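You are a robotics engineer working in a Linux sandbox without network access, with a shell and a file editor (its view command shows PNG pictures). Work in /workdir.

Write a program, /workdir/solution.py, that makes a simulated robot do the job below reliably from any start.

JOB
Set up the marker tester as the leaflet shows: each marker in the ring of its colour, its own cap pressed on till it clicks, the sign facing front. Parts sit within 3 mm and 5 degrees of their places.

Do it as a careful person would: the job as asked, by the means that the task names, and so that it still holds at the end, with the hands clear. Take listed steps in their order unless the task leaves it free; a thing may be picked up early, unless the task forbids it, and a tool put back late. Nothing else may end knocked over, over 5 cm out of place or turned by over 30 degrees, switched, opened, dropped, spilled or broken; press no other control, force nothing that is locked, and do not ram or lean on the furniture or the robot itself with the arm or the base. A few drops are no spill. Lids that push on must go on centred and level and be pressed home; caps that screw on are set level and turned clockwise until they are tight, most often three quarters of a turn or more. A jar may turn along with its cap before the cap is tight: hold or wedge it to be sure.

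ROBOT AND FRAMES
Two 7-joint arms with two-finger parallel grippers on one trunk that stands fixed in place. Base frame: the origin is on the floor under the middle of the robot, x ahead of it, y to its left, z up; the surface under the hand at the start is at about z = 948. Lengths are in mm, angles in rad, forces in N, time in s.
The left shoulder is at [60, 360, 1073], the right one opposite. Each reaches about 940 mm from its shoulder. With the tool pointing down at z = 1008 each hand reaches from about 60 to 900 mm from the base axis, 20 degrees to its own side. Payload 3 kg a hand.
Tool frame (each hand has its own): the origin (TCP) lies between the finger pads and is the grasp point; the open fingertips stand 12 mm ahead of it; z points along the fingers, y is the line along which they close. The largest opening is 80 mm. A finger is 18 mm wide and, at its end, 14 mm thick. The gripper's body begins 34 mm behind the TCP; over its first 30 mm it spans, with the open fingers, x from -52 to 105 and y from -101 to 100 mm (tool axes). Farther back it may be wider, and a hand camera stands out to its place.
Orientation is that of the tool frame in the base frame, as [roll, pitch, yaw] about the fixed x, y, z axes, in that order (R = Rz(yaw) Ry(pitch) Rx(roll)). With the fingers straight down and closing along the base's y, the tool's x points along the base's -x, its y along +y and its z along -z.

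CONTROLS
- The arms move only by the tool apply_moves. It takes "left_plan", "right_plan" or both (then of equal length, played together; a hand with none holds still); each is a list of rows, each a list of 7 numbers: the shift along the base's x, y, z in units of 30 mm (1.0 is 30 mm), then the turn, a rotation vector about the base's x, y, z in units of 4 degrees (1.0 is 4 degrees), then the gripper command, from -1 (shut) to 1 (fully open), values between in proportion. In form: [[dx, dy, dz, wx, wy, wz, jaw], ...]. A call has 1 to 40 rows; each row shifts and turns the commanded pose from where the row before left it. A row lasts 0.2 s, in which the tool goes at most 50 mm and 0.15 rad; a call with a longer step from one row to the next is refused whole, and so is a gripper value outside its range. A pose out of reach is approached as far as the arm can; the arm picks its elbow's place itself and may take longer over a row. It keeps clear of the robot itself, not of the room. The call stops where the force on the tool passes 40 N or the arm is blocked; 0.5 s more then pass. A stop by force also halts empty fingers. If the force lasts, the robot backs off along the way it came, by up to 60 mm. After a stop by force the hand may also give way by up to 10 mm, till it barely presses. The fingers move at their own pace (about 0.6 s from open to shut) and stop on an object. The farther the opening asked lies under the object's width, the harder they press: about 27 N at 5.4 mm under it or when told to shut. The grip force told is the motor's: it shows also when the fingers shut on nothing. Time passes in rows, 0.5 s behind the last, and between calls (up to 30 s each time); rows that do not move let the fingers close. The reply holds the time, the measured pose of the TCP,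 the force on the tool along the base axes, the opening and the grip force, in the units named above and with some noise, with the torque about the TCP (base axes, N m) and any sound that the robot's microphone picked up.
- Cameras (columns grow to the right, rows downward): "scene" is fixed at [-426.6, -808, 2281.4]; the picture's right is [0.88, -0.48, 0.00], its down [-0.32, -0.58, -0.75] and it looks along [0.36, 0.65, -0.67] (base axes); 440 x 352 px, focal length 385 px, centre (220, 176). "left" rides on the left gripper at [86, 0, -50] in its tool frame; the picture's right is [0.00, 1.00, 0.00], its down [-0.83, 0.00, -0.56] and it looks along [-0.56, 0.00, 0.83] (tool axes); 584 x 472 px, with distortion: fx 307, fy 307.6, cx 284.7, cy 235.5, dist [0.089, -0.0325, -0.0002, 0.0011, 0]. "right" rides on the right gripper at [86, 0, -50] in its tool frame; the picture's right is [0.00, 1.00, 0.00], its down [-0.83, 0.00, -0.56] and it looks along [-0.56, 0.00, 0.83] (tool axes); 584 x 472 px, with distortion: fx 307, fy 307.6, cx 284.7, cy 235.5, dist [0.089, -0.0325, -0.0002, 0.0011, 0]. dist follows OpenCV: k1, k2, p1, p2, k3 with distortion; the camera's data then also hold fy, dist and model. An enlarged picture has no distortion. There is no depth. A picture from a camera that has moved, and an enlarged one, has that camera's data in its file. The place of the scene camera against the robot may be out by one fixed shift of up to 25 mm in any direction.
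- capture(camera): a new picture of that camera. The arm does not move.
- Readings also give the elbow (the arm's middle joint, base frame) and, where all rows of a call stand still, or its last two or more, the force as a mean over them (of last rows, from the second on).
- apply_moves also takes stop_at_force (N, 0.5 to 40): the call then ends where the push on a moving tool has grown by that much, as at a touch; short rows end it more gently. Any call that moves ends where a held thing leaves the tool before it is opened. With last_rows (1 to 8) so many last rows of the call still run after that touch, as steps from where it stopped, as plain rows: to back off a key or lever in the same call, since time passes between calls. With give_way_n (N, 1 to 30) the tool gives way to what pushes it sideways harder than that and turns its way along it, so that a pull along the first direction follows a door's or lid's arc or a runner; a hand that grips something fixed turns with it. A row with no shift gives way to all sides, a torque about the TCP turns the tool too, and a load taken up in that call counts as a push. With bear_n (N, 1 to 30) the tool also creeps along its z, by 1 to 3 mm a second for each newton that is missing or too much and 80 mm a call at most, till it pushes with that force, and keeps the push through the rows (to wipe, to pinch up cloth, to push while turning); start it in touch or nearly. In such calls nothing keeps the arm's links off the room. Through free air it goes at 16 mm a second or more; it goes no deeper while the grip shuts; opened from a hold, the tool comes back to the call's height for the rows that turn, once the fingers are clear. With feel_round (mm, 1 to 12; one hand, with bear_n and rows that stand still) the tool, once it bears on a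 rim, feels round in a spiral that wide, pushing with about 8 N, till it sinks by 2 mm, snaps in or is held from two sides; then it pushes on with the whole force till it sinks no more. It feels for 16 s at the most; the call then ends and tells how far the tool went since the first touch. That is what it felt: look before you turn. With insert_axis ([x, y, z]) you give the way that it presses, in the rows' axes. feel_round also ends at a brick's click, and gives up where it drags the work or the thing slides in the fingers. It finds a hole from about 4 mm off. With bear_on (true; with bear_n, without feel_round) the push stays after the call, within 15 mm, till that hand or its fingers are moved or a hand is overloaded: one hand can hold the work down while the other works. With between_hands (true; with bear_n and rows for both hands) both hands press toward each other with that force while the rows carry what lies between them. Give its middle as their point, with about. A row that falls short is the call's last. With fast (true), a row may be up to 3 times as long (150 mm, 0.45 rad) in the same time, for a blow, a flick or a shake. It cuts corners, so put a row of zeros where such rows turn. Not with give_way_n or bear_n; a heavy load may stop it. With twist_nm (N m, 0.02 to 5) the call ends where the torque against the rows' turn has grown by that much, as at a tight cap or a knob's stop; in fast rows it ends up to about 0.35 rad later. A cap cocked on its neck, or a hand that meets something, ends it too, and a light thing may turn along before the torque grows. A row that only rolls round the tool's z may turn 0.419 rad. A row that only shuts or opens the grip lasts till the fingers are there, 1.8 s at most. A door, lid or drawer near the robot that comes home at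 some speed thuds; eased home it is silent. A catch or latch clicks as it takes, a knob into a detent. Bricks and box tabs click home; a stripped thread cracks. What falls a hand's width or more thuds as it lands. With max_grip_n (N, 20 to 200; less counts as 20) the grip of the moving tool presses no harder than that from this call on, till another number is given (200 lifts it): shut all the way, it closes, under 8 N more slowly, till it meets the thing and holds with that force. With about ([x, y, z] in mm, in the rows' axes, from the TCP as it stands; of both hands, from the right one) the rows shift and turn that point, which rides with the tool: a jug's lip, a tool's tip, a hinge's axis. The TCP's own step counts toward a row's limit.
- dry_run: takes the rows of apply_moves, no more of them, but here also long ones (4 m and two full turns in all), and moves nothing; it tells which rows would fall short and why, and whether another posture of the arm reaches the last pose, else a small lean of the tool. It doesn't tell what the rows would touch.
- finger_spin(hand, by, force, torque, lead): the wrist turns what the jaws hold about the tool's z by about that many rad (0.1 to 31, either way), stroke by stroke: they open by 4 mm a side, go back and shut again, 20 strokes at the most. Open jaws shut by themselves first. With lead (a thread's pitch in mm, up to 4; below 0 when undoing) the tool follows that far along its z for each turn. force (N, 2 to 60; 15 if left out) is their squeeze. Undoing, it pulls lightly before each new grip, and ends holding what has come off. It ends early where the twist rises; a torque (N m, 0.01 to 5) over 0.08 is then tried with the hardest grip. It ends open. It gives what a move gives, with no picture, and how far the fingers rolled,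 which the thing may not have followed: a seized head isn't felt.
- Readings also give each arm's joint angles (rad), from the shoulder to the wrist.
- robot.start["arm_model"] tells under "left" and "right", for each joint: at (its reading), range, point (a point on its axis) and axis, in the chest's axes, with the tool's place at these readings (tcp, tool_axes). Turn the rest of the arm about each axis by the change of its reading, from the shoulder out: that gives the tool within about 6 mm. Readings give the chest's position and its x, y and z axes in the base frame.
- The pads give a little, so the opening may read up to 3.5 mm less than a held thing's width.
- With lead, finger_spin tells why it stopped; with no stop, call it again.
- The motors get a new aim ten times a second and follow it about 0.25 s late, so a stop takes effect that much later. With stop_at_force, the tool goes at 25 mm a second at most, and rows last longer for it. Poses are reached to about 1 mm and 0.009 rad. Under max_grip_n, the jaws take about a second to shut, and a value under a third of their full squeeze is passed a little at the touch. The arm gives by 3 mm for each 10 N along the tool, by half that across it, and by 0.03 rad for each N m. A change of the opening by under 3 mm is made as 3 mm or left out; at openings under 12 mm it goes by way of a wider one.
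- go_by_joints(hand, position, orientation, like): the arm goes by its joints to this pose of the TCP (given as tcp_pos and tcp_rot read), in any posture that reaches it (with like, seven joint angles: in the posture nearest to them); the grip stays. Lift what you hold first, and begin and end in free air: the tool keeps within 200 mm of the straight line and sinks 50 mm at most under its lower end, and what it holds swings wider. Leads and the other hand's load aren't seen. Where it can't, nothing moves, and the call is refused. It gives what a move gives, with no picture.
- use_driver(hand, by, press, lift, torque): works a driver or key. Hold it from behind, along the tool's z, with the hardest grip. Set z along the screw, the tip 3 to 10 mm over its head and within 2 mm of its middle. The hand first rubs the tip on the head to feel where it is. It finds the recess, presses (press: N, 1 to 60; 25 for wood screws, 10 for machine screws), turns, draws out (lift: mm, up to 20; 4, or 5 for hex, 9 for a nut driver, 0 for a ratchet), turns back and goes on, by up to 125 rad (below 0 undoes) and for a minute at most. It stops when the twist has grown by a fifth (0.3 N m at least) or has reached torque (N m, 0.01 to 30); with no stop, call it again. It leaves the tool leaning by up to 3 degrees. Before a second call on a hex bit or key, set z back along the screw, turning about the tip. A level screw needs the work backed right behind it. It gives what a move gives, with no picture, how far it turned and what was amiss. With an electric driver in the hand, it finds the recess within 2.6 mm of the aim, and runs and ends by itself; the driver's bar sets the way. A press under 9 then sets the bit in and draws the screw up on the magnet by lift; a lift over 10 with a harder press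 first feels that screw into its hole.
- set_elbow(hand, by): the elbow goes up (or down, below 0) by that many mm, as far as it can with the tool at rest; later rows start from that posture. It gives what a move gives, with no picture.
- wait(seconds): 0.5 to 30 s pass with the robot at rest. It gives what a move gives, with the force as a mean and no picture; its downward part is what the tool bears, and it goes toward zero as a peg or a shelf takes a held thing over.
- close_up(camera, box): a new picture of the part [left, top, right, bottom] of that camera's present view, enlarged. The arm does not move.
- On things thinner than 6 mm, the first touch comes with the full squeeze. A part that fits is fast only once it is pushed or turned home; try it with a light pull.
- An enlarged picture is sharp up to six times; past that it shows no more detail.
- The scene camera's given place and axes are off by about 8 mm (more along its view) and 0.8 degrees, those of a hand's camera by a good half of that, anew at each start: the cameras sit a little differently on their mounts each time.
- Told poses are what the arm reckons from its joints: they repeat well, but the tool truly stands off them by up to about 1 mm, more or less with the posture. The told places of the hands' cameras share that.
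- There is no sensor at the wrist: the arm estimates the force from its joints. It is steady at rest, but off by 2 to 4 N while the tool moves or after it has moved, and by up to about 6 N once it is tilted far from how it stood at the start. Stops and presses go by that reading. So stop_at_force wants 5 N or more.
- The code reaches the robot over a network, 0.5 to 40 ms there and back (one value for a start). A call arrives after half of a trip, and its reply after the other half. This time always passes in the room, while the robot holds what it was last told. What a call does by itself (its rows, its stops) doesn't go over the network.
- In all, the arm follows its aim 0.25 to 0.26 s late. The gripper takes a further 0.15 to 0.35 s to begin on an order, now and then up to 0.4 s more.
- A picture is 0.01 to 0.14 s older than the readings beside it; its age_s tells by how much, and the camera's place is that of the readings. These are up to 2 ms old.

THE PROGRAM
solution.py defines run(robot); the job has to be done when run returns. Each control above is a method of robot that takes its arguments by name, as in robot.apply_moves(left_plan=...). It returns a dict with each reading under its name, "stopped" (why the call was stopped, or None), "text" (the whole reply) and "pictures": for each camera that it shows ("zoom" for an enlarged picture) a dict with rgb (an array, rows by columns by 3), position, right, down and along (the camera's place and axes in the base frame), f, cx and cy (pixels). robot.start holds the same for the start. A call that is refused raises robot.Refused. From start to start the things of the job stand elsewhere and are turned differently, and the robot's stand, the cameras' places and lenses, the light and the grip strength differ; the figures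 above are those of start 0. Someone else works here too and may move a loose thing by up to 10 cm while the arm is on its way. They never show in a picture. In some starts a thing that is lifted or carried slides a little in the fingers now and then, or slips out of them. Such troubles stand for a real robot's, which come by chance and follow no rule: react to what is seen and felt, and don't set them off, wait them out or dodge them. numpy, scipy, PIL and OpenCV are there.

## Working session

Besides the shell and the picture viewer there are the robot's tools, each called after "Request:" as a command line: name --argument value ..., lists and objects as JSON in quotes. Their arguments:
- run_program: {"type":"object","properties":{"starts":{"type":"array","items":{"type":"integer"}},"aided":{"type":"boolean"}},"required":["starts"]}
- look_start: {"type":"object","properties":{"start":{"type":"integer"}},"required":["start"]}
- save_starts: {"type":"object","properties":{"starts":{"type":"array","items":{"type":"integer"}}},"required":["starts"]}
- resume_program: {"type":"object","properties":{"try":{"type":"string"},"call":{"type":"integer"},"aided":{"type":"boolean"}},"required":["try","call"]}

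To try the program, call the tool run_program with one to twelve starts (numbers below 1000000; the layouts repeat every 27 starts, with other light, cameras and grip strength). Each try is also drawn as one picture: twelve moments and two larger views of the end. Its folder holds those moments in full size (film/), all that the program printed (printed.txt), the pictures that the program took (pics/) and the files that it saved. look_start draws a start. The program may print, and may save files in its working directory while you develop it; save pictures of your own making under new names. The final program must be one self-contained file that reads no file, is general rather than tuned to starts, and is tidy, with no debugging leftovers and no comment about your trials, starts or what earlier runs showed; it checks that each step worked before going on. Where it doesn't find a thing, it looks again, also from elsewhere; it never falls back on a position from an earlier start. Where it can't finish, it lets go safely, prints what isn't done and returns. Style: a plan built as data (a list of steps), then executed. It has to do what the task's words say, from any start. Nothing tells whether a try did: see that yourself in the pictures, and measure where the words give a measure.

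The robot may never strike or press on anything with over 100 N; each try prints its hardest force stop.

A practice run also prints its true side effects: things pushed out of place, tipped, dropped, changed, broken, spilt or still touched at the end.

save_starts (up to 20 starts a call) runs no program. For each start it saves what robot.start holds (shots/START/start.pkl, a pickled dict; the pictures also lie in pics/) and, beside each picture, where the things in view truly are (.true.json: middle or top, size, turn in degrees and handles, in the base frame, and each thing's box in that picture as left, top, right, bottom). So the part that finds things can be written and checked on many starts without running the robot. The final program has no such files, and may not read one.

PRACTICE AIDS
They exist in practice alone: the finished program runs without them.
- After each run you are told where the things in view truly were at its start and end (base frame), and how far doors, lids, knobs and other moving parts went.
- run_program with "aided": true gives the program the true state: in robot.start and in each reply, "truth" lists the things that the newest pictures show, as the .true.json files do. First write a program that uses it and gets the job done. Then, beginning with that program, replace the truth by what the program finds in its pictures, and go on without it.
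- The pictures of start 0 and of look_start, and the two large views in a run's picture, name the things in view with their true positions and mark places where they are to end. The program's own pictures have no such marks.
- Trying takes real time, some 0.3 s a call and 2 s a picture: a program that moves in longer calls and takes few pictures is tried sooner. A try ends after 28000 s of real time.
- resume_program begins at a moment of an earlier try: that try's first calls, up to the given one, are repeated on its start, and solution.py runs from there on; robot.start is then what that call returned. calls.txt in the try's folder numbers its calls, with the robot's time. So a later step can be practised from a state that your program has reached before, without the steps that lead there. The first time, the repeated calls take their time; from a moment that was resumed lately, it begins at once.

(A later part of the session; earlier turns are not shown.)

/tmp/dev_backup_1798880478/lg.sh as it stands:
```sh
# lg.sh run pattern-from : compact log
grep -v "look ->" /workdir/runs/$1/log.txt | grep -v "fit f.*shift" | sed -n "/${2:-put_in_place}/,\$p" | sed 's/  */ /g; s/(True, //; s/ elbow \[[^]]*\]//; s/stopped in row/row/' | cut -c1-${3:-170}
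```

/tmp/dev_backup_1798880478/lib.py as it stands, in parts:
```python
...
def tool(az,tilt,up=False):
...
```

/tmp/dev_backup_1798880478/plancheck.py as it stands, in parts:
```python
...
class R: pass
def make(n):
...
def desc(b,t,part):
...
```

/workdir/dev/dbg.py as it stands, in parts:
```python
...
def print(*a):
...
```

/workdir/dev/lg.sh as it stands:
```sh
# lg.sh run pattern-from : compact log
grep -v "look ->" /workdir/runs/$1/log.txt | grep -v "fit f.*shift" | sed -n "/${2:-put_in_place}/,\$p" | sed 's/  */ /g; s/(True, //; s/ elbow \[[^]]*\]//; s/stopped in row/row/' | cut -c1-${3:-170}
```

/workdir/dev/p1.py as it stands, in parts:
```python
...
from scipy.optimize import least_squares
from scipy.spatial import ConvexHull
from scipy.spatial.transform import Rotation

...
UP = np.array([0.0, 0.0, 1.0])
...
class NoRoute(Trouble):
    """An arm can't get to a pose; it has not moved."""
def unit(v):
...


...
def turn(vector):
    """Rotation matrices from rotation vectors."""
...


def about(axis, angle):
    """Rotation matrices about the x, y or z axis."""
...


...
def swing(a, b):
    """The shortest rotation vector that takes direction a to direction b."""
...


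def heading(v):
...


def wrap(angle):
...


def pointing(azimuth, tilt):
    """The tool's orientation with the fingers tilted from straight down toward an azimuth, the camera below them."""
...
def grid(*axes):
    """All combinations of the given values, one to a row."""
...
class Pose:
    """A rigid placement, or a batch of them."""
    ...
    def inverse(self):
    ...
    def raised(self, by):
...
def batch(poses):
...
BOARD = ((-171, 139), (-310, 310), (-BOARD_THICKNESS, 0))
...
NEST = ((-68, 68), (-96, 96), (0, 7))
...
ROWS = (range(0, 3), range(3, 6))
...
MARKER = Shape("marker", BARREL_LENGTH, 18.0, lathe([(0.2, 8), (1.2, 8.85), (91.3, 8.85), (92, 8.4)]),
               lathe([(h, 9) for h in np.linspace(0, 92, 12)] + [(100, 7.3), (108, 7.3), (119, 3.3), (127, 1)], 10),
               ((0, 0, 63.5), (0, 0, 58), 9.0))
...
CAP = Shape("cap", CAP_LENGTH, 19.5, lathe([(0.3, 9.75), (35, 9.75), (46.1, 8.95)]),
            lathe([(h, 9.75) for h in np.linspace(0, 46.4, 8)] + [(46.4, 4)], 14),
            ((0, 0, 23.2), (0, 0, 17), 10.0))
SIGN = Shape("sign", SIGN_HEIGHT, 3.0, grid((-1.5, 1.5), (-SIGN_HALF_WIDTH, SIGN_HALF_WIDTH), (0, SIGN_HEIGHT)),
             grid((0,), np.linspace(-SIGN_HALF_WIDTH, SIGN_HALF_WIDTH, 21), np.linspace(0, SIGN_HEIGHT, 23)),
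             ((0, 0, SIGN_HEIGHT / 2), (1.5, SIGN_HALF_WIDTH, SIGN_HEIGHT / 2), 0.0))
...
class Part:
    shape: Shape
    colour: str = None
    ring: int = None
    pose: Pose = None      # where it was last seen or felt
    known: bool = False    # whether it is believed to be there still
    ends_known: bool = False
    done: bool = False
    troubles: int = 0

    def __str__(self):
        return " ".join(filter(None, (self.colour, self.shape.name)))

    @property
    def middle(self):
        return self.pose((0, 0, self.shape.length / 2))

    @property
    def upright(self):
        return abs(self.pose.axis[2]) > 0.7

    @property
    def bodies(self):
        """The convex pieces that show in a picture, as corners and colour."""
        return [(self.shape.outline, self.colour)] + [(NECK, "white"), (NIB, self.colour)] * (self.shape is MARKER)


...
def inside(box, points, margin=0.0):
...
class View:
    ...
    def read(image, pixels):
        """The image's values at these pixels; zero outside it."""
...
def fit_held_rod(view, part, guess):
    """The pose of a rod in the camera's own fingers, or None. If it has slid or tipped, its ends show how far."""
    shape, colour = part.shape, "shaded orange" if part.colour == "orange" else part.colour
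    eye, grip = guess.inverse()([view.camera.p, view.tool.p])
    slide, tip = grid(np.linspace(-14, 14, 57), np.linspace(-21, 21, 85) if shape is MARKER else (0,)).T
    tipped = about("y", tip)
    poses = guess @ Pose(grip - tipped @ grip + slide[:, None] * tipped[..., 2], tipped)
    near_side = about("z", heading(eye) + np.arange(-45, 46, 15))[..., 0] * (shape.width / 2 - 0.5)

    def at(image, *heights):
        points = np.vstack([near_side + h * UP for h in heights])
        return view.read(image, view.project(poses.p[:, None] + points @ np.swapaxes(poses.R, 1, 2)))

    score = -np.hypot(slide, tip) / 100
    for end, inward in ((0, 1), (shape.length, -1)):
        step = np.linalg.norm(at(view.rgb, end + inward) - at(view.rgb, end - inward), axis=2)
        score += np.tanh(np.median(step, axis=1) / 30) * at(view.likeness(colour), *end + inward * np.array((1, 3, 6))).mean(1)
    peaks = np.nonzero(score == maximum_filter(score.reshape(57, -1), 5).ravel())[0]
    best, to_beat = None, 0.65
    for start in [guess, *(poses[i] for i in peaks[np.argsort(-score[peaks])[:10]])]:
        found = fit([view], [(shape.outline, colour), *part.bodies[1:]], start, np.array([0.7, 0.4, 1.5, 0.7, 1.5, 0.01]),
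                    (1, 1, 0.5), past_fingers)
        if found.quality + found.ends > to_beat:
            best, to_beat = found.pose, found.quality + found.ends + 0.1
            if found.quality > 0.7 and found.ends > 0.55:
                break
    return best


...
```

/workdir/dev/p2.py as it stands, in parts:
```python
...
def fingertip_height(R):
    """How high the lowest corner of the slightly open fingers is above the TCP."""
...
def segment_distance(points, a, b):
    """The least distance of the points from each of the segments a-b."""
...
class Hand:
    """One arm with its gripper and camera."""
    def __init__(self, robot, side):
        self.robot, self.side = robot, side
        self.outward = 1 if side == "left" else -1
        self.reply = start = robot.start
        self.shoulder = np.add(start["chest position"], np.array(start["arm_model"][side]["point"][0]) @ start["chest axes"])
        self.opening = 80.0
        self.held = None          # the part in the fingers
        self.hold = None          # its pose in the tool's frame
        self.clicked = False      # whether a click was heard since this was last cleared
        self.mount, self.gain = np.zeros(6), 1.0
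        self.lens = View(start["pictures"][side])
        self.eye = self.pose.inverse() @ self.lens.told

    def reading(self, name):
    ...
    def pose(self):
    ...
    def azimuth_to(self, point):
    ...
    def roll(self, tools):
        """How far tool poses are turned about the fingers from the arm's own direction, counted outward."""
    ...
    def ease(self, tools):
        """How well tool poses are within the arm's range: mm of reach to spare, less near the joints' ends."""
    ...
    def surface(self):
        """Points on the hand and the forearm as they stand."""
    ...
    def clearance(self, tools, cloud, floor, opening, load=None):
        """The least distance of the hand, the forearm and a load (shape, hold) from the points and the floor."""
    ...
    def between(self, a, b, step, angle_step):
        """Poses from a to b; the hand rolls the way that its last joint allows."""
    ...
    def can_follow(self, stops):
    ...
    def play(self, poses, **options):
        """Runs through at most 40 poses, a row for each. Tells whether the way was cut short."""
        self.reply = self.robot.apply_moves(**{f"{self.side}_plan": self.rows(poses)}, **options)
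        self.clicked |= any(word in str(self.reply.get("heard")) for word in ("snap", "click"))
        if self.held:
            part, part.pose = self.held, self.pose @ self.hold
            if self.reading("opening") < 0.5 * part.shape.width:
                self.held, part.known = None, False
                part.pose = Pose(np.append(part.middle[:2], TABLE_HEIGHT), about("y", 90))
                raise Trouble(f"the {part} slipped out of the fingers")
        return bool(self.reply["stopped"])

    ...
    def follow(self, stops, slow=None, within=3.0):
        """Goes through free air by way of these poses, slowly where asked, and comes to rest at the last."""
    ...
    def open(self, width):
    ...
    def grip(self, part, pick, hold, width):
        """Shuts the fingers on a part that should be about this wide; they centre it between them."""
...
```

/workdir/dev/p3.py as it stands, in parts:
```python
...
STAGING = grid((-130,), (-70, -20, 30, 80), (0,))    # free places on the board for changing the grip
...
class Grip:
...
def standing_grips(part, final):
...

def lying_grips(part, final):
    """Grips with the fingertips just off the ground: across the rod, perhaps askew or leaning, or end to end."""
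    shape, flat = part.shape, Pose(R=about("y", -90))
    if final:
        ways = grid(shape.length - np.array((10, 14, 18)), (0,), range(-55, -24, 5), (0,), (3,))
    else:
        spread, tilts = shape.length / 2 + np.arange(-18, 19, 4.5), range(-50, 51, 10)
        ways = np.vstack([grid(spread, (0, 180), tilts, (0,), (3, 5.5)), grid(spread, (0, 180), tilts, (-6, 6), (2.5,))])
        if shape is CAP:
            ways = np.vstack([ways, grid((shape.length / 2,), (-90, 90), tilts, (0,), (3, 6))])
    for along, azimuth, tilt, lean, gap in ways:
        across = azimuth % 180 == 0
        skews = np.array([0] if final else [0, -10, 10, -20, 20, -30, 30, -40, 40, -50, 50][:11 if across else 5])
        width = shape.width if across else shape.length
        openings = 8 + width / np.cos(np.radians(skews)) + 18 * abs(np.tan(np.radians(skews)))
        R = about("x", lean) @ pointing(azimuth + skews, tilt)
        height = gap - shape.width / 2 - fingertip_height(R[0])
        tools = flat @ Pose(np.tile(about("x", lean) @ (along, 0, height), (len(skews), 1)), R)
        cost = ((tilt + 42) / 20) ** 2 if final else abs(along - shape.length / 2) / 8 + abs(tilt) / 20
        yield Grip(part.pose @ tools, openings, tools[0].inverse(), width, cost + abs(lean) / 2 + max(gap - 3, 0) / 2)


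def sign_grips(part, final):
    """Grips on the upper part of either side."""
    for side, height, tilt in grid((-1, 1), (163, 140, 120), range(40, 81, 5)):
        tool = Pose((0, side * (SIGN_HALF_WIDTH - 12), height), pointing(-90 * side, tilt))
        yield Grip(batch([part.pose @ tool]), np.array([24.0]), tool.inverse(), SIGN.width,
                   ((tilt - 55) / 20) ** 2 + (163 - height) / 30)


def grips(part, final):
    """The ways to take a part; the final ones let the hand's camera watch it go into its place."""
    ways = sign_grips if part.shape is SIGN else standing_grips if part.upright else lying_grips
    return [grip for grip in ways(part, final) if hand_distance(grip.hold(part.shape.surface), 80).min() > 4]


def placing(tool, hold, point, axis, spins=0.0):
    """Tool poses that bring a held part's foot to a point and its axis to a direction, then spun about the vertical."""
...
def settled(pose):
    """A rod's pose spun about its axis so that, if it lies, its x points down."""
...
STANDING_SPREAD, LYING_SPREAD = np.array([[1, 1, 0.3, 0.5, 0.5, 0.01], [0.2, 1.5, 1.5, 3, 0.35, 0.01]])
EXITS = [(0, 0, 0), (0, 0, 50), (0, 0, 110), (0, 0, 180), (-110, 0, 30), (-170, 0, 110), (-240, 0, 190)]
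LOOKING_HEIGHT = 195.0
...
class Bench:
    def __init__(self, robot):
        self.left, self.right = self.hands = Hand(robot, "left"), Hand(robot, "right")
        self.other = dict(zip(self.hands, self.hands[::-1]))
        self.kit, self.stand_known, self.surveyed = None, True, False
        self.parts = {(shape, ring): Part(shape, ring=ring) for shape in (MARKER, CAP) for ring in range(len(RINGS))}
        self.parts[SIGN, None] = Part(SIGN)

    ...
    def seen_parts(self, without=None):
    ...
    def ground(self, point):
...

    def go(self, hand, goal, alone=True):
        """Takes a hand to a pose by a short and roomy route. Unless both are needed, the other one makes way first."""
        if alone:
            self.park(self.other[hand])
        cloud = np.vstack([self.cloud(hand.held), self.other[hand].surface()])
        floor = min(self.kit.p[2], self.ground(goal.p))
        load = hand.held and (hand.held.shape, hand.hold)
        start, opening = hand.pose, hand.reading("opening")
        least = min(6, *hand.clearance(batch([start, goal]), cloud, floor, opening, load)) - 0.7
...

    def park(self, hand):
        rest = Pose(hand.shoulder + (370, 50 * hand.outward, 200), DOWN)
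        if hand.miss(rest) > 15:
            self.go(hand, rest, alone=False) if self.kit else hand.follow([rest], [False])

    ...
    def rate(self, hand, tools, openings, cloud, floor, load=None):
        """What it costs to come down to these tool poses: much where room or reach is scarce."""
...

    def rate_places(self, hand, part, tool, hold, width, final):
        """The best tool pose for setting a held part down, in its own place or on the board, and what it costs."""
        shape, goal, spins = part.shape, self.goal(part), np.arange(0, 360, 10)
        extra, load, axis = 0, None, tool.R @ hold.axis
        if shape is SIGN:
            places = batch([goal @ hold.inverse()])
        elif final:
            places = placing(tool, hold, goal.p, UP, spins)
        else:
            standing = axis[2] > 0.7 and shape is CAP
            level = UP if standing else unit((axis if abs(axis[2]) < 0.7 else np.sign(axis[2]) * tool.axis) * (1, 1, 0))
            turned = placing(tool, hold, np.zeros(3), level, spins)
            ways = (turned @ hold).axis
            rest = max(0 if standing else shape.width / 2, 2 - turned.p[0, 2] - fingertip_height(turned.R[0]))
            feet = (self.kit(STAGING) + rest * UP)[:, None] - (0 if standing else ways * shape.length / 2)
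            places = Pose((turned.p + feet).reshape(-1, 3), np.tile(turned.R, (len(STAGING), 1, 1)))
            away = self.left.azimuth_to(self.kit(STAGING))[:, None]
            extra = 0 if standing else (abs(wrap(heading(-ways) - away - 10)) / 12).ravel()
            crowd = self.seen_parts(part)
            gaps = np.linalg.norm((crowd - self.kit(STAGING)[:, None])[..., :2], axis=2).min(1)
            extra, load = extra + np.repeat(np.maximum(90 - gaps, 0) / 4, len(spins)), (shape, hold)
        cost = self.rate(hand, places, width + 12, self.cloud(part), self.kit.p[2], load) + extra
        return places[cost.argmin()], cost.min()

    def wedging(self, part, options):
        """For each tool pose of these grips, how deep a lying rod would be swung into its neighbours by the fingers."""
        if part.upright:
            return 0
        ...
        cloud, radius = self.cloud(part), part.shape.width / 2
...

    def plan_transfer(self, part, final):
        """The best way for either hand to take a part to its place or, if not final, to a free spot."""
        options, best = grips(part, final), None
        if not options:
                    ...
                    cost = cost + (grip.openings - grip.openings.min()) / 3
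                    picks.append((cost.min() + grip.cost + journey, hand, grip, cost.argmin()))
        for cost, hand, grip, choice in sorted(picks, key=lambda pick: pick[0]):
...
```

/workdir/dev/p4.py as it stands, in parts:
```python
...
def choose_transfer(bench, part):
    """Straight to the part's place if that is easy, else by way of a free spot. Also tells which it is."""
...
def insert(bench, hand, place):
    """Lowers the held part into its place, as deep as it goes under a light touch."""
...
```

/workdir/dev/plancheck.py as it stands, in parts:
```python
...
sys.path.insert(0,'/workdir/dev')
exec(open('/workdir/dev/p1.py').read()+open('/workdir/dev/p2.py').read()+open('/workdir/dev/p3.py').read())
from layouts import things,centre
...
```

```bash
cd /workdir && for s in 5 8 17; do sh dev/lg.sh 019_start$s 'put_in_place sign' 170 | grep -v "stopped\|choose\|grip ->"; grep -B1 "no longer" runs/019_start$s/log.txt | grep refit | cut -c1-170;  done; grep -B14 "not seen in the fingers" runs/019_start20/log.txt | grep "fit f" | cut -c1-120
```

```text
[ 573 1201] put_in_place sign call 365
[ 585 1222] feel -> touched=False off [ 0.6 -0.5 0.3] F [2.7, 2.3, 1.3]
[ 608 1289] track_stand -> True kit [739.41, 110.56, 959.1] yaw -0.07 truth [([740.0, 110.0, 986.0], -90.0)]
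[ 608 1289] sight_sign -> sign at [ 789.9 108.4 1127.2] tilt 0.3 head -169 err [-0.1 0.4 0.2] (tilt 0 yaw 0.0)
[ 614 1310] feel -> touched=False off [-0.1 0.4 1.3] F [2.2, 0.6, 1.8]
[ 622 1337] track_stand -> True kit [739.43, 110.73, 959.51] yaw 0.01 truth [([740.0, 110.0, 986.0], -90.0)]
[ 622 1337] sight_sign -> sign at [ 786.8 111.4 1081.1] tilt 0.9 head -175 err [-0.2 0.4 0.1] (tilt 1 yaw 0.0)
[ 624 1340] put_in_place -> DONE sign at [ 786.8 111.4 1081.1] tilt 0.9 head -175 err [-0.2 0.4 0.1] (tilt 1 yaw 0.0)
[ 632 1354] PRINT The marker tester is set up.
[  484 1008]    refit -> (np.False_, 'red cap at [610.7  40.6 970.7] tilt 89.9 head 80 err [7.7 4.6 2.7] (tilt 90 yaw 260.0)')
[ 578 1248] put_in_place sign call 377
[ 589 1267] feel -> touched=False off [ 0. -0.4 -0.5] F [2.6, 2.4, 0.3]
[ 611 1346] track_stand -> True kit [740.14, 61.35, 958.98] yaw 0.07 truth [([741.0, 60.0, 986.0], -90.0)]
[ 611 1346] sight_sign -> sign at [ 789.8 62. 1127.3] tilt 0.2 head -1 err [-1.2 1. -0.7] (tilt 0 yaw 0.0)
[ 617 1370] feel -> touched=False off [0.4 0. 1.4] F [2.1, 0.3, 3.6]
[ 625 1396] track_stand -> True kit [740.35, 61.35, 958.94] yaw 0.09 truth [([741.0, 60.0, 986.0], -90.0)]
[ 625 1396] sight_sign -> sign at [ 788.4 61.7 1079.8] tilt 0.6 head -169 err [-0.6 0.7 -1.2] (tilt 1 yaw 0.0)
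[ 627 1400] put_in_place -> DONE sign at [ 788.4 61.7 1079.8] tilt 0.6 head -169 err [-0.6 0.7 -1.2] (tilt 1 yaw 0.0)
[ 639 1417] PRINT The marker tester is set up.
[  175  281]    refit -> (np.False_, 'purple cap at [ 634.3 -138.8  968.9] tilt 90.0 head -154 err [-43.7 -15.8  -0.1] (tilt 90 yaw 25.0)')
[  226  374]    refit -> (np.False_, 'purple cap at [610.4  91.4 969.1] tilt 90.1 head 165 err [-0.6  6.4  1.1] (tilt 90 yaw -15.0)')
[ 557 1098] put_in_place sign call 360
[ 568 1113] feel -> touched=False off [-0.7 -1.3 -0.7] F [0.9, 1.1, 1.9]
[ 589 1183] track_stand -> True kit [740.73, 60.02, 958.9] yaw -0.40 truth [([741.0, 60.0, 986.0], -90.0)]
[ 589 1183] sight_sign -> sign at [ 789.5 59.2 1126.2] tilt 0.9 head 74 err [-0.5 0.2 0.2] (tilt 1 yaw -1.0)
[ 593 1197] feel -> touched=False off [-0.3 0.6 2. ] F [1.3, 2.3, 2.9]
[ 601 1217] track_stand -> True kit [740.7, 60.2, 959.14] yaw -0.41 truth [([741.0, 60.0, 986.0], -90.0)]
[ 601 1217] sight_sign -> sign at [ 792.6 60.6 1081.4] tilt 2.5 head -4 err [-0.4 -0.4 0.4] (tilt 3 yaw 0.0)
[ 610 1238] track_stand -> True kit [740.89, 59.76, 958.61] yaw -0.46 truth [([741.0, 60.0, 986.0], -90.0)]
[ 610 1238] sight_sign -> sign at [ 790.9 59.8 1081.2] tilt 0.5 head -11 err [-0.1 -0.2 0.2] (tilt 1 yaw 0.0)
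[ 612 1241] put_in_place -> DONE sign at [ 790.9 59.8 1081.2] tilt 0.5 head -11 err [-0.1 -0.2 0.2] (tilt 1 yaw 0.0)
[ 620 1254] PRINT The marker tester is set up.
[  310  540]    refit -> (np.False_, 'blue cap at [611.3  41.8 969.1] tilt 89.9 head 145 err [-0.7  0.8  1.1] (tilt 90 yaw 125.0)')
[  444  935]       fit f119 v[53] orange q0.54 m0.53 shift [-0.  -0.9  1.5] turn [-0.3 -0.   0. ]
[  444  935]       fit f120 v[53] orange q0.69 m0.40 shift [ 0.  -0.8 -3. ] turn [-0.2  0.  -0. ]
[  457  968]       fit f121 v[54] shaded orange q0.50 m0.54 shift [0.  0.2 0. ] turn [ 0.1 -0.2  0. ]
[  457  968]       fit f122 v[54] shaded orange q0.50 m0.54 shift [0.  0.2 0. ] turn [ 0.1 -0.2  0. ]
[  457  968]       fit f123 v[54] shaded orange q0.38 m0.68 shift [-0.   0.1  1.3] turn [ 0.1 -0.1  0. ]
[  457  968]       fit f124 v[54] shaded orange q0.31 m0.73 shift [-0.1  0.1  0.8] turn [ 0.1 -0.1  0. ]
[  457  968]       fit f125 v[54] shaded orange q0.20 m0.85 shift [-0.   0.2  0.4] turn [ 0.2 -0.   0. ]
[  457  968]       fit f126 v[54] shaded orange q0.28 m0.78 shift [ 0.1  0.2 -0.6] turn [ 0.2 -0.2  0. ]
[  457  968]       fit f127 v[54] shaded orange q0.00 m1.00 shift [0. 0. 0.] turn [0. 0. 0.]
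[  457  968]       fit f128 v[54] shaded orange q0.25 m0.78 shift [ 0.2  0.2 -1.9] turn [ 0.2 -0.  -0. ]
[  457  968]       fit f129 v[54] shaded orange q0.00 m1.00 shift [0. 0. 0.] turn [0. 0. 0.]
```

```bash
cd /workdir && cat dev/mont.py; python3 -c "
import cv2,numpy as np
a=[cv2.imread('runs/019_start20/f%03d.jpg'%i) for i in (120,121)]
cv2.imwrite('/tmp/m.png',np.hstack(a))"
```

```text
import sys,cv2,numpy as np
# mont.py out cols scale rot files...
out,cols,sc,rot=sys.argv[1],int(sys.argv[2]),float(sys.argv[3]),int(sys.argv[4])
ims=[]
for f in sys.argv[5:]:
    im=cv2.imread(f)
    if rot: im=im[::-1,::-1]
    im=cv2.resize(im,(int(584*sc),int(474*sc)),interpolation=cv2.INTER_AREA if sc<1 else cv2.INTER_CUBIC)
    im=(255*(im/255.)**0.75).astype(np.uint8)
    cv2.putText(im,f.split('/')[-1][:-4],(4,14),0,.5,(0,255,255),1)
    ims.append(im)
while len(ims)%cols: ims.append(0*ims[0])
cv2.imwrite(out,np.vstack([np.hstack(ims[i:i+cols]) for i in range(0,len(ims),cols)]))
```

View /tmp/m.png

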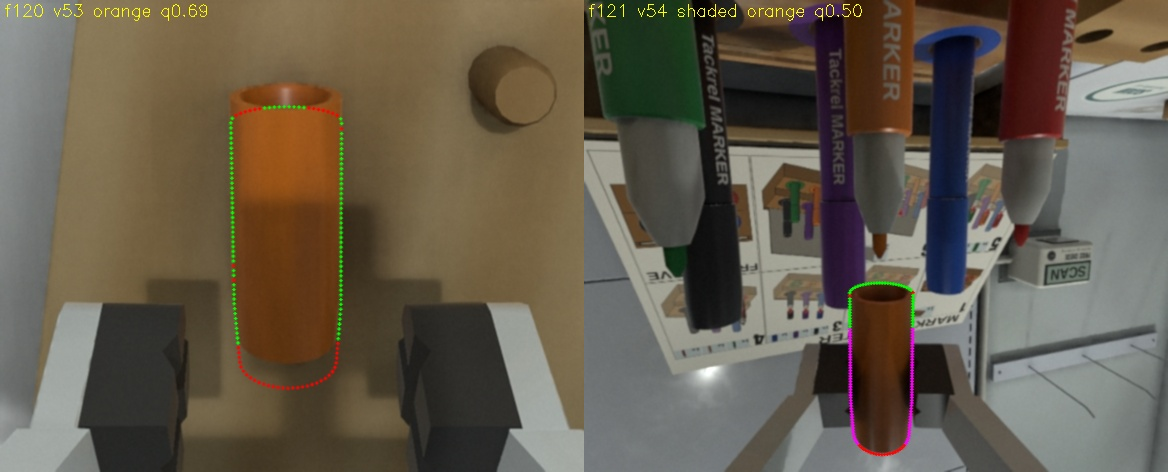

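```bash
cd /workdir && python3 - <<'E'
def sub(path, old, new):
    s=open(path).read(); assert s.count(old)==1,(path,old,s.count(old)); open(path,'w').write(s.replace(old,new))
sub('dev/p1.py','best, to_beat = None, 0.65','best, to_beat = None, 0.4')
sub('dev/p1.py','from scipy.spatial import ConvexHull\n','from scipy.sparse.csgraph import dijkstra\nfrom scipy.spatial import ConvexHull\n')
sub('dev/p1.py','''    done: bool = False
''','''    clicked: bool = False  # whether it was heard to click while it was held
    done: bool = False
''')
sub('dev/p2.py','''        self.clicked = False      # whether a click was heard since this was last cleared
''','')
sub('dev/p2.py','''        self.clicked |= any(word in str(self.reply.get("heard")) for word in ("snap", "click"))
        if self.held:
            part, part.pose = self.held, self.pose @ self.hold
''','''        if part := self.held:
            part.pose = self.pose @ self.hold
            part.clicked |= any(word in str(self.reply.get("heard")) for word in ("snap", "click"))
''')
s=open('dev/p3.py').read()
a=s.index('    def go(self'); b=s.index('    def park(')
s=s[:a]+'''    def routes(self, hand, start, goal, vias):
        """Short and roomy routes by way of some of these poses, the best first: the stops, and where to go slowly."""
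        cloud = np.vstack([self.cloud(hand.held), self.other[hand].surface()])
        floor = min(self.kit.p[2], self.ground(goal.p), self.ground(start.p))
        load = hand.held and (hand.held.shape, hand.hold)

        def room(tools):
            room = hand.clearance(tools, cloud, floor, hand.reading("opening"), load)
            if load:
                carried = tools @ hand.hold
                room = np.minimum(room, (carried.R[:, 2] @ load[0].outline.T).min(1) + carried.p[:, 2] - floor)
            return np.where(hand.ease(tools) < min(2, hand.ease(start) - 3), -np.inf, room)

        stops = batch([start, goal, *vias])
        rooms = room(stops)
        least = min(6, *rooms[:2]) - 0.7
        stops = stops[rooms >= least]
        places = np.column_stack([stops.p, 100 * stops.axis, hand.roll(stops)])
        costs, tight = np.linalg.norm(places - places[:, None], axis=2) + 15, {}
        while np.isfinite(least) and len(tight) < 300:
            before, path = dijkstra(costs, indices=0, return_predecessors=True)[1], [1]
            while path[0] > 0:
                path.insert(0, before[path[0]])
            if path[0]:
                return
            legs = list(zip(path, path[1:]))
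            fresh = [leg for leg in legs if leg not in tight]
            for a, b in fresh:
                rooms = room(batch(hand.between(stops[a], stops[b], 14, 6)))
                costs[a, b] += np.inf if rooms.min() < least else 6 * np.maximum(16 - rooms, 0).sum()
                tight[a, b] = rooms.min() < 20
            if not fresh or len(tight) > 40 and all(costs[leg] < np.inf for leg in legs):
                yield [stops[i] for i in path[1:]], [tight[leg] for leg in legs]
                costs[max(legs, key=costs.__getitem__)] = np.inf

    def go(self, hand, goal, alone=True):
        """Takes a hand to a pose. Unless both are needed, the other one makes way first."""
        if alone:
            self.park(self.other[hand])
        ends = hand.pose, goal
        plain = [Pose(end.p + offset, end.R) for end in ends for offset in EXITS]
        varied = [Pose(end.p + self.chance.uniform((-200, -100, 0), (0, 100, 200)) * self.chance.uniform(0.3, 1),
                       turn(self.chance.uniform() * swing(end.axis, pointing(hand.azimuth_to(end.p), 35)[:, 2])) @ end.R)
                  for end in 30 * ends]
        for vias in (plain, plain + varied):
            for stops, slow in itertools.islice(self.routes(hand, *ends, vias), 4):
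                if hand.can_follow(stops):
                    return hand.follow(stops, slow)
        raise NoRoute(f"the {hand.side} hand found no route")

'''+s[b:]
open('dev/p3.py','w').write(s)
sub('dev/p3.py','EXITS = [(0, 0, 0), (0, 0, 50)','EXITS = [(0, 0, 50)')
sub('dev/p3.py','''        self.other = dict(zip(self.hands, self.hands[::-1]))
''','''        self.other = dict(zip(self.hands, self.hands[::-1]))
        self.chance = np.random.default_rng(0)
''')
# places: standing or lying, whichever is better
s=open('dev/p3.py').read()
a=s.index('    def rate_places('); b=s.index('    def wedging(')
s=s[:a]+'''    def free_spots(self, part, tool, hold, standing):
        """Tool poses that stand or lay a held rod on the board, and how poorly each serves the next grip."""
        axis, spins = tool.R @ hold.axis, np.arange(0, 360, 10)
        level = UP if standing else unit((axis if abs(axis[2]) < 0.7 else np.sign(axis[2]) * tool.axis) * (1, 1, 0))
        turned = placing(tool, hold, np.zeros(3), level, spins)
        ways, spots = (turned @ hold).axis, self.kit(STAGING)
        rest = max(0 if standing else part.shape.width / 2, 2 - turned.p[0, 2] - fingertip_height(turned.R[0]))
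        feet = (spots + rest * UP)[:, None] - (0 if standing else ways * part.shape.length / 2)
        gaps = np.linalg.norm((self.seen_parts(part) - spots[:, None])[..., :2], axis=2).min(1, keepdims=True)
        askew = abs(wrap(heading(-ways) - self.left.azimuth_to(spots)[:, None] - 10)) * (not standing)
        return (Pose((turned.p + feet).reshape(-1, 3), np.tile(turned.R, (len(spots), 1, 1))),
                np.ravel(np.maximum(90 - gaps, 0) / 4 + askew / 12))

    def rate_places(self, hand, part, tool, hold, width, final):
        """The best tool pose for setting a held part down, in its own place or on the board, and what it costs."""
        goal, load = self.goal(part), None if final else (part.shape, hold)
        if part.shape is SIGN:
            choices = [(batch([goal @ hold.inverse()]), 0)]
        elif final:
            choices = [(placing(tool, hold, goal.p, UP, np.arange(0, 360, 10)), 0)]
        else:
            can_stand = part.shape is CAP and (tool.R @ hold.axis)[2] > 0.7
            choices = [self.free_spots(part, tool, hold, standing) for standing in [True] * int(can_stand) + [False]]
        for places, cost in choices:
            cost = cost + self.rate(hand, places, width + 12, self.cloud(part), self.kit.p[2], load)
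            if cost.min() < np.inf:
                break
        return places[cost.argmin()], cost.min()

'''+s[b:]
open('dev/p3.py','w').write(s)
sub('dev/p3.py','''                    picks.append((cost.min() + grip.cost + journey, hand, grip, cost.argmin()))''',
'''                    variety = self.chance.uniform(0, 3) * max(part.troubles - 1, 0)
                    picks.append((cost.min() + grip.cost + journey + variety, hand, grip, cost.argmin()))''')
E
cat > dev/mc.py <<'E'
import sys; A=sys.argv[1:]; sys.argv=['x']
exec(open('/workdir/dev/plancheck.py').read().split("if __name__")[0]+open('/workdir/dev/p4.py').read())
def setpose(h,T):
    h.reply=dict(h.reply); h.reply[h.side+'_tcp_pos']=list(T.p); h.reply[h.side+'_tcp_rot']=list(Rotation.from_matrix(T.R).as_euler('xyz'))
Hand.can_follow=lambda s,st:True
LEN=[]
Hand.follow=lambda s,st,*a,**k:(LEN.append(len(st)),setpose(s,st[-1]))
def scene(seed):
    rng=np.random.default_rng(seed)
    while True:
        n=int(rng.integers(27)); b=make(n); b.surveyed=True
        ly=[p for p in b.parts.values() if p.shape is CAP and not p.upright]
        if ly: break
    part=ly[rng.integers(len(ly))]
    row=ROWS[part.ring//3]
    for (shape,ring),p in b.parts.items():
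        if shape is SIGN or p is part: continue
        if ring<row[0] or (ring in row and (shape is MARKER or p.middle[0]<part.middle[0])): p.pose=b.goal(p); p.done=True
    p0=part.pose; m0=part.middle
    while True:
        moved=seed%4>0
        d=about('z',rng.uniform(0,360))[:,0]*(rng.uniform(20,100) if moved else rng.uniform(0,2))
        Rm=about('z',rng.uniform(-30,30)*moved+180*rng.integers(2))@p0.R
        part.pose=Pose(m0+d-Rm[:,2]*23.2,Rm)
        gap=segment_distance(b.cloud(part),part.pose((0,0,5))[None],part.pose((0,0,41))[None])[0]
        k=b.kit.inverse()(part.middle)
        if gap>(11 if moved else 8) and inside(BOARD,k,-10) and not inside(NEST,k) and k[0]<125: return n,b,part
def trial(seed):
    n,b,part=scene(seed); k=b.kit.inverse()(part.middle); t0=time.time()
    out='%4d L%2d %-6s x%4d y%4d (kit %4d %4d) h%4d '%(seed,n,part.colour,*part.middle[:2],*k[:2],heading(part.pose.axis))
    for h in b.hands: b.park(h)
    for step in range(4):
        try:
            t,final=choose_transfer(b,part)
            h=t.hand; h.held=None; pick=t.grip.tools[t.choice]; h.reply=dict(h.reply); h.reply[h.side+'_opening']=t.grip.openings[t.choice]
            out+='| %s %s c%.0f o%d '%('F' if final else 'r',h.side[0],t.cost,t.grip.openings[t.choice])
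            b.go(h,pick.raised(45)); h.held,h.hold=part,t.grip.hold; h.reply[h.side+'_opening']=t.grip.width
            b.go(h,t.place.raised(45)); h.held=None; part.pose=settled(t.place@t.grip.hold)
            if final: break
        except Trouble as e:
            out+='FAIL '+str(e); break
    else: out+='FAIL loops'
    print(out,'%.0fs'%(time.time()-t0),flush=True)
if __name__=='__main__':
    for seed in (range(int(A[0]),int(A[1])) if len(A)==2 else map(int,A[0].split(','))): trial(seed)
E
export OMP_NUM_THREADS=1 OPENBLAS_NUM_THREADS=1; (timeout 560 python3 dev/mc.py 0 100 > /tmp/mc0.txt 2>&1 &) ; timeout 560 python3 dev/mc.py 100 200 > /tmp/mc1.txt 2>&1; sleep 5; cat /tmp/mc[01].txt | wc -l; grep -h "FAIL\|Error" /tmp/mc[01].txt | cut -c1-140; head -12 /tmp/mc0.txt
```

```text
200
   6 L12 red    x 841 y-191 (kit  100 -201) h-152 | r r c25 o27 FAIL the right hand found no route 1s
  18 L10 blue   x 863 y-165 (kit  122 -225) h  52 FAIL there is no room to take the blue cap 1s
  21 L 8 red    x 860 y-157 (kit  119 -217) h-113 FAIL there is no room to take the red cap 0s
  22 L20 black  x 724 y-242 (kit  -16 -252) h 173 FAIL there is no room to take the black cap 1s
  29 L 1 red    x 830 y -63 (kit   89 -223) h -69 FAIL there is no room to take the red cap 0s
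  41 L17 purple x 760 y-159 (kit   19 -219) h-114 FAIL there is no room to take the purple cap 1s
  42 L 2 blue   x 831 y -84 (kit   90  -94) h -46 FAIL there is no room to take the blue cap 0s
  58 L13 blue   x 826 y -37 (kit   85 -197) h-167 FAIL there is no room to take the blue cap 1s
  69 L 1 red    x 853 y -66 (kit  112 -226) h 135 FAIL there is no room to take the red cap 0s
  90 L17 blue   x 844 y -16 (kit  103  -76) h -22 FAIL there is no room to take the blue cap 1s
 122 L22 black  x 784 y-142 (kit   43 -252) h   2 FAIL there is no room to take the black cap 1s
 163 L12 red    x 835 y-174 (kit   94 -184) h-145 | r r c16 o27 FAIL the right hand found no route 1s
 190 L 8 red    x 860 y-195 (kit  119 -255) h-112 FAIL there is no room to take the red cap 0s
 191 L 2 blue   x 838 y -77 (kit   97  -87) h -34 FAIL there is no room to take the blue cap 0s
   0 L22 black  x 705 y -90 (kit  -35 -200) h  30 | r r c13 o54 | F r c9 o27  2s
   1 L12 red    x 741 y-177 (kit    0 -187) h  11 | r r c12 o54 | F l c10 o27  2s
   2 L22 black  x 680 y  -9 (kit  -60 -119) h-173 | r l c12 o58 | F l c9 o27  2s
   3 L21 green  x 681 y-118 (kit  -59 -178) h  53 | r r c14 o30 | F r c9 o27  6s
   4 L19 green  x 703 y  -6 (kit  -37 -166) h 148 | r r c13 o54 | F r c9 o27  3s
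   5 L18 green  x 616 y -46 (kit -124 -106) h  66 | r r c10 o27 | F r c9 o27  14s
   6 L12 red    x 841 y-191 (kit  100 -201) h-152 | r r c25 o27 FAIL the right hand found no route 1s
   7 L16 orange x 679 y-125 (kit  -61 -185) h  42 | r r c12 o27 | F r c10 o27  5s
   8 L19 purple x 641 y -72 (kit  -99 -232) h -44 | r l c17 o27 | F l c9 o27  7s
   9 L11 orange x 648 y  84 (kit  -92  -75) h -38 | r l c17 o30 | F l c8 o27  18s
  10 L20 orange x 657 y -75 (kit  -83  -85) h -80 | r r c13 o58 | F r c9 o27  4s
  11 L21 green  x 718 y-126 (kit  -22 -186) h  26 | r r c10 o54 | F r c9 o27  2s
```

```bash
cd /workdir && cat > /tmp/rs.py <<'E'
import sys; sys.argv=['x','0','0']
exec(open('/workdir/dev/mc.py').read())
for seed in (6,163,18,21,22,29,41,42,58,69,90,122,190,191):
    n,b,part=scene(seed); rng=np.random.default_rng(0); N=30000
    along=23.2+rng.uniform(-21,21,N); az=rng.uniform(-180,180,N); tilt=rng.uniform(-60,60,N); lean=rng.uniform(-14,14,N); gap=rng.uniform(1.5,6,N); slack=rng.uniform(4,8,N)
    sk=abs(wrap(2*az)/2); s,c=np.sin(np.radians(sk)),np.cos(np.radians(sk))
    endwise=sk>50
    along[endwise]=23.2
    width=np.where(endwise,46.4*s+19.5*c,np.minimum(19.5/np.maximum(c,.1)+18*s/np.maximum(c,.1),99))
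    op=width+slack
    R=about('z',az)@about('x',lean)@pointing(0,tilt)
    low=12*R[:,2,2]-abs(R[:,2,0])*9-abs(R[:,2,1])*(op/2+14)
    h=gap-9.75-low
    P=np.stack([along,0*h,h],1)+ (h/R[:,2,2])[:,None]*0
    tools=part.pose@Pose(R=about('y',-90))@Pose(P,R)
    depth=(12*R[:,2,2]-abs(R[:,2,0])*9)+h   # lowest tip edge over the axis, mid plane
    ok=depth<-2.5
    out='%4d '%seed
    for hand in b.hands:
        e=np.minimum(hand.ease(tools),hand.ease(tools.raised(45)))
        i=np.nonzero(ok&(e>3))[0]
        cost=b.rate(hand,tools[i],op[i],b.cloud(part),959) if len(i) else np.array([np.inf])
        j=cost.argmin(); out+='| %s reach %5d ok %4d '%(hand.side[0],len(i),np.isfinite(cost).sum())
        if np.isfinite(cost[j]): k=i[j]; out+='c%.0f sk%.0f tilt%.0f lean%.0f al%.0f gap%.1f sl%.0f '%(cost[j],sk[k],tilt[k],lean[k],along[k]-23,gap[k],slack[k])
    print(out,flush=True)
E
OMP_NUM_THREADS=1 python3 /tmp/rs.py
```

```text
   6 | l reach     0 ok    0 | r reach  4772 ok   10 c13 sk57 tilt3 lean7 al0 gap2.1 sl5 Traceback (most recent call last):
  File "/tmp/rs.py", line 4, in <module>
    n,b,part=scene(seed); rng=np.random.default_rng(0); N=30000
             ~~~~~^^^^^^
  File "<string>", line 11, in scene
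  File "<string>", line 10, in make
TypeError: 'numpy.ndarray' object is not callable
```

```bash
cd /workdir && sed -i "s/    R=about('z',az)/    RR=about('z',az)/; s/R\[:,2/RR[:,2/g; s/Pose(P,R)/Pose(P,RR)/" /tmp/rs.py && OMP_NUM_THREADS=1 python3 /tmp/rs.py
```

```text
   6 | l reach     0 ok    0 | r reach  4772 ok   10 c13 sk57 tilt3 lean7 al0 gap2.1 sl5 
 163 | l reach     0 ok    0 | r reach  4844 ok   84 c6 sk64 tilt-39 lean-4 al0 gap1.8 sl7 
  18 | l reach     0 ok    0 | r reach  3245 ok    0 
  21 | l reach     0 ok    0 | r reach  3201 ok    0 
  22 | l reach  1203 ok    0 | r reach  9275 ok    0 
  29 | l reach  1532 ok    2 c24 sk32 tilt-41 lean6 al-16 gap2.9 sl6 | r reach  3166 ok    2 c26 sk32 tilt-41 lean6 al-16 gap2.9 sl6 
  41 | l reach  1509 ok    0 | r reach  7752 ok    0 
  42 | l reach  1333 ok    0 | r reach  3617 ok    2 c21 sk41 tilt8 lean1 al-7 gap5.0 sl5 
  58 | l reach  2106 ok    0 | r reach  3330 ok    0 
  69 | l reach  1137 ok    0 | r reach  2477 ok    0 
  90 | l reach  1970 ok    0 | r reach  2236 ok    0 
 122 | l reach  1527 ok    0 | r reach  7030 ok    0 
 190 | l reach     0 ok    0 | r reach  3615 ok    0 
 191 | l reach  1330 ok    0 | r reach  3275 ok    0 
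```

```bash
cd /workdir && python3 - <<'E'
def sub(path, old, new):
    s=open(path).read(); assert s.count(old)==1,(path,old,s.count(old)); open(path,'w').write(s.replace(old,new))
s=open('dev/p3.py').read()
a=s.index('def lying_grips('); b=s.index('def sign_grips(')
s=s[:a]+'''def lying_grips(part, final, tight=False):
    """Grips with the fingertips just off the ground: across the rod, perhaps askew or leaning, or end to end."""
    shape, flat = part.shape, Pose(R=about("y", -90))
    if final:
        ways = grid(shape.length - np.array((10, 14, 18)), (0,), range(-55, -24, 5), (0,), (3,))
    else:
        spread, tilts = shape.length / 2 + np.arange(-18, 19, 4.5), range(-55, 56, 10) if tight else range(-50, 51, 10)
        ways = np.vstack([grid(spread, (0, 180), tilts, (0,), (3, 5.5)), grid(spread, (0, 180), tilts, (-6, 6), (2.5,))]
                         + [grid(spread, (0, 180), tilts, (-11, 11), (0.5,))] * tight)
        if shape is CAP:
            ways = np.vstack([ways, grid((shape.length / 2,), (-90, 90), tilts, (0,), (3, 6))])
    for along, azimuth, tilt, lean, gap in ways:
        across = azimuth % 180 == 0
        skews = np.array([0] if final else [0, -10, 10, -20, 20, -30, 30, -40, 40, -50, 50][:11 if across else 5 + 2 * tight])
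        width = shape.width if across else shape.length
        openings = (4.5 if tight else 8) + width / np.cos(np.radians(skews)) + 18 * abs(np.tan(np.radians(skews)))
        R = about("x", lean) @ pointing(azimuth + skews, tilt)
        height = gap - shape.width / 2 - fingertip_height(R[0])
        tools = flat @ Pose(np.tile(about("x", lean) @ (along, 0, height), (len(skews), 1)), R)
        cost = ((tilt + 42) / 20) ** 2 if final else abs(along - shape.length / 2) / 8 + abs(tilt) / 20
        yield Grip(part.pose @ tools, openings, tools[0].inverse(), width, cost + abs(lean) / 2 + max(gap - 3, 0) / 2)


'''+s[b:]
open('dev/p3.py','w').write(s)
sub('dev/p3.py','''def grips(part, final):
    """The ways to take a part; the final ones let the hand's camera watch it go into its place."""
    ways = sign_grips if part.shape is SIGN else standing_grips if part.upright else lying_grips
    return [grip for grip in ways(part, final) if''','''def grips(part, final, tight):
    """The ways to take a part; the final ones let the hand's camera watch it go into its place."""
    ways = (sign_grips(part) if part.shape is SIGN else standing_grips(part, final) if part.upright
            else lying_grips(part, final, tight))
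    return [grip for grip in ways if''')
sub('dev/p3.py','def sign_grips(part, final):','def sign_grips(part):')
sub('dev/p3.py','final, tight=False):\n    """Grips with','final, tight):\n    """Grips with')
sub('dev/p3.py','def plan_transfer(self, part, final):','def plan_transfer(self, part, final, tight=False):')
sub('dev/p3.py','grips(part, final), None','grips(part, final, tight), None')
E
cat > /tmp/rs2.py <<'E'
import sys; sys.argv=['x','0','0']
exec(open('/workdir/dev/mc.py').read())
def strokes(self, part):
    shape, ground = part.shape, self.ground(part.middle)
    cloud, axis = self.cloud(part), unit(part.pose.axis*(1,1,0))
    az,tilt,roll=grid(range(-60,61,20),range(0,51,10),range(0,360,30)).T
    Rs=pointing(az,tilt)@about('z',roll)
    low=12*Rs[:,2,2]-abs(Rs[:,2,:2])@(9,14.5)
    for angle,travel in grid((0,90,180,270),(20,35,55)):
        way=about('z',angle)@axis
        half=(shape.width if angle%180 else shape.length)/2
        path=part.pose.p+np.outer(np.arange(5,travel+1,5),way)
        gap=segment_distance(cloud,path+5*axis,path+(shape.length-5)*axis).min()
        if gap<shape.width/2-2: continue
        best=(np.inf,)
        for hand in self.hands:
          for height in (5,16):
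            tip=part.middle-way*(half+19)
            P=np.column_stack([tip[:2]-12*Rs[:,:2,2],ground+height-low])
            a,b=Pose(P,Rs),Pose(P+way*(travel+7),Rs)
            c=self.rate(hand,a,0,self.cloud(),ground)
            i=np.nonzero(np.isfinite(c))[0]
            if len(i):
                c=c[i]+self.rate(hand,b[i],0,cloud,ground)+self.rate(hand,Pose((a.p+b.p)[i]/2,Rs[i]),0,cloud,ground)
                if c.min()<best[0]: best=(c.min(),hand.side,height,tilt[i[c.argmin()]])
        if best[0]<np.inf: yield angle,travel,way,best
for seed in (6,163,18,21,22,29,41,42,58,69,90,122,190,191):
    n,b,part=scene(seed); t0=time.time()
    t=b.plan_transfer(part,False,True)
    out='%4d tight:%s '%(seed,t and round(t.cost))
    nb=sorted([p for p in b.parts.values() if p is not part and not p.done],key=lambda p:np.linalg.norm((p.middle-part.middle)[:2]))[:3]
    keep=[p.pose for p in nb]
    for k,p in enumerate(nb):
        p.pose=None; t=b.plan_transfer(part,False,True); out+='-%s:%s '%(p.shape.name,t and round(t.cost))
    for p,q in zip(nb,keep): p.pose=q
    p0=part.pose
    for angle,travel,way,best in list(strokes(b,part)):
        part.pose=Pose(p0.p+way*travel,p0.R); t=b.plan_transfer(part,False); out+='| %d/%d c%.0f h%d t%d>%s '%(heading(way),travel,best[0],best[2],best[3],t and round(t.cost))
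    print(out,'%.0fs'%(time.time()-t0),flush=True)
E
OMP_NUM_THREADS=1 timeout 570 python3 /tmp/rs2.py
```

```text
   6 tight:28 -sign:12 | -62/20 c20 h16 t40>None | 27/20 c32 h16 t30>None | 27/35 c37 h16 t10>None  6s
 163 tight:16 -sign:12 | -145/20 c29 h16 t30>14 | -55/20 c15 h16 t30>34 | 34/20 c27 h16 t40>24 | 34/35 c51 h16 t10>23  8s
  18 tight:None -cap:None -sign:16 -cap:16  15s
  21 tight:None -sign:14  3s
  22 tight:None -sign:13 -cap:13 -cap:13 | -6/20 c12 h16 t30>None | -6/35 c36 h16 t30>None  7s
  29 tight:52 -sign:16 | -69/20 c38 h5 t20>None | 20/20 c18 h16 t30>None | 20/35 c19 h16 t30>None | -159/20 c31 h16 t30>41  5s
  41 tight:None -cap:None -cap:25 -sign:14 | -114/20 c39 h16 t10>None  10s
  42 tight:45 -cap:45 -cap:45 -cap:45 | 43/20 c19 h16 t20>None | 43/35 c35 h16 t20>None  5s
  58 tight:None -cap:30 -sign:12 -cap:12  13s
  69 tight:None -sign:14 | -44/20 c28 h16 t30>None  3s
  90 tight:None -cap:None -cap:None -cap:None | 67/20 c31 h16 t20>None  4s
 122 tight:None -cap:None -sign:19 -cap:19  5s
 190 tight:None -sign:13 | -22/20 c39 h16 t30>None  4s
 191 tight:45 -cap:45 -cap:45 -cap:45 | 55/20 c17 h16 t20>None | 55/35 c26 h16 t20>None  5s
```

```bash
cd /workdir && cat > /tmp/rs3.py <<'E'
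import sys; sys.argv=['x','0','0']
exec(open('/workdir/dev/mc.py').read())
for seed in (6,163):
    n,b,part=scene(seed)
    for h in b.hands: b.park(h)
    t,final=choose_transfer(b,part); h=t.hand; pick=t.grip.tools[t.choice]
    print(desc(b,t,part),pick.p,t.place.p,h.roll(pick),h.roll(t.place))
    h.reply[h.side+'_opening']=27
    f=Hand.follow; Hand.follow=lambda s,st,*a,**k:(print([(x.p.round(),x.axis.round(2)) for x in st]),setpose(s,st[-1]))
    try: b.go(h,pick.raised(45))
    except Trouble as e: print('in',e)
    Hand.follow=f
    for d in [(0,0,45),(0,0,70),(0,0,95),(0,0,150),(-20,0,45),(-40,0,45),(-30,0,95),(-60,0,120),(0,30,45)]:
        T=batch([Pose(pick.p+d,pick.R)]); print(d,h.ease(T).round(1),h.clearance(T,b.cloud(part),959,27).round(1))
E
OMP_NUM_THREADS=1 timeout 570 python3 /tmp/rs3.py
```

```text
right cost 25.0 o27 h 32 | az  27 tilt  0 ease  9 room 3.0 | az -22 tilt  0 ease 59 room 7.5 [ 833.04295235 -194.99960236  976.42332138] [602.99668625  -5.80507495 976.42332222] -15.39844358583261 55.66422434264382
in the right hand found no route
(0, 0, 45) [9.8] [4.7]
(0, 0, 70) [4.1] [7.4]
(0, 0, 95) [-2.5] [11.9]
(0, 0, 150) [-19.6] [30.]
(-20, 0, 45) [28.7] [-13.]
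(-40, 0, 45) [47.6] [-14.3]
(-30, 0, 95) [25.4] [-14.5]
(-60, 0, 120) [45.2] [4.6]
(0, 30, 45) [2.3] [18.8]
right cost 16.1 o27 h 41 | az  34 tilt  0 ease 13 room 6.4 | az -15 tilt  0 ease 59 room 8.0 [ 820.71313784 -185.13280778  974.        ] [593.6217453   94.69001579 974.00000148] -21.93874529028824 55.54090456704364
in the right hand found no route
(0, 0, 45) [14.] [7.2]
(0, 0, 70) [8.2] [6.7]
(0, 0, 95) [1.6] [9.]
(0, 0, 150) [-15.8] [30.]
(-20, 0, 45) [33.] [-7.8]
(-40, 0, 45) [51.9] [-10.5]
(-30, 0, 95) [29.5] [-7.4]
(-60, 0, 120) [49.3] [-5.5]
(0, 30, 45) [6.9] [20.2]
```

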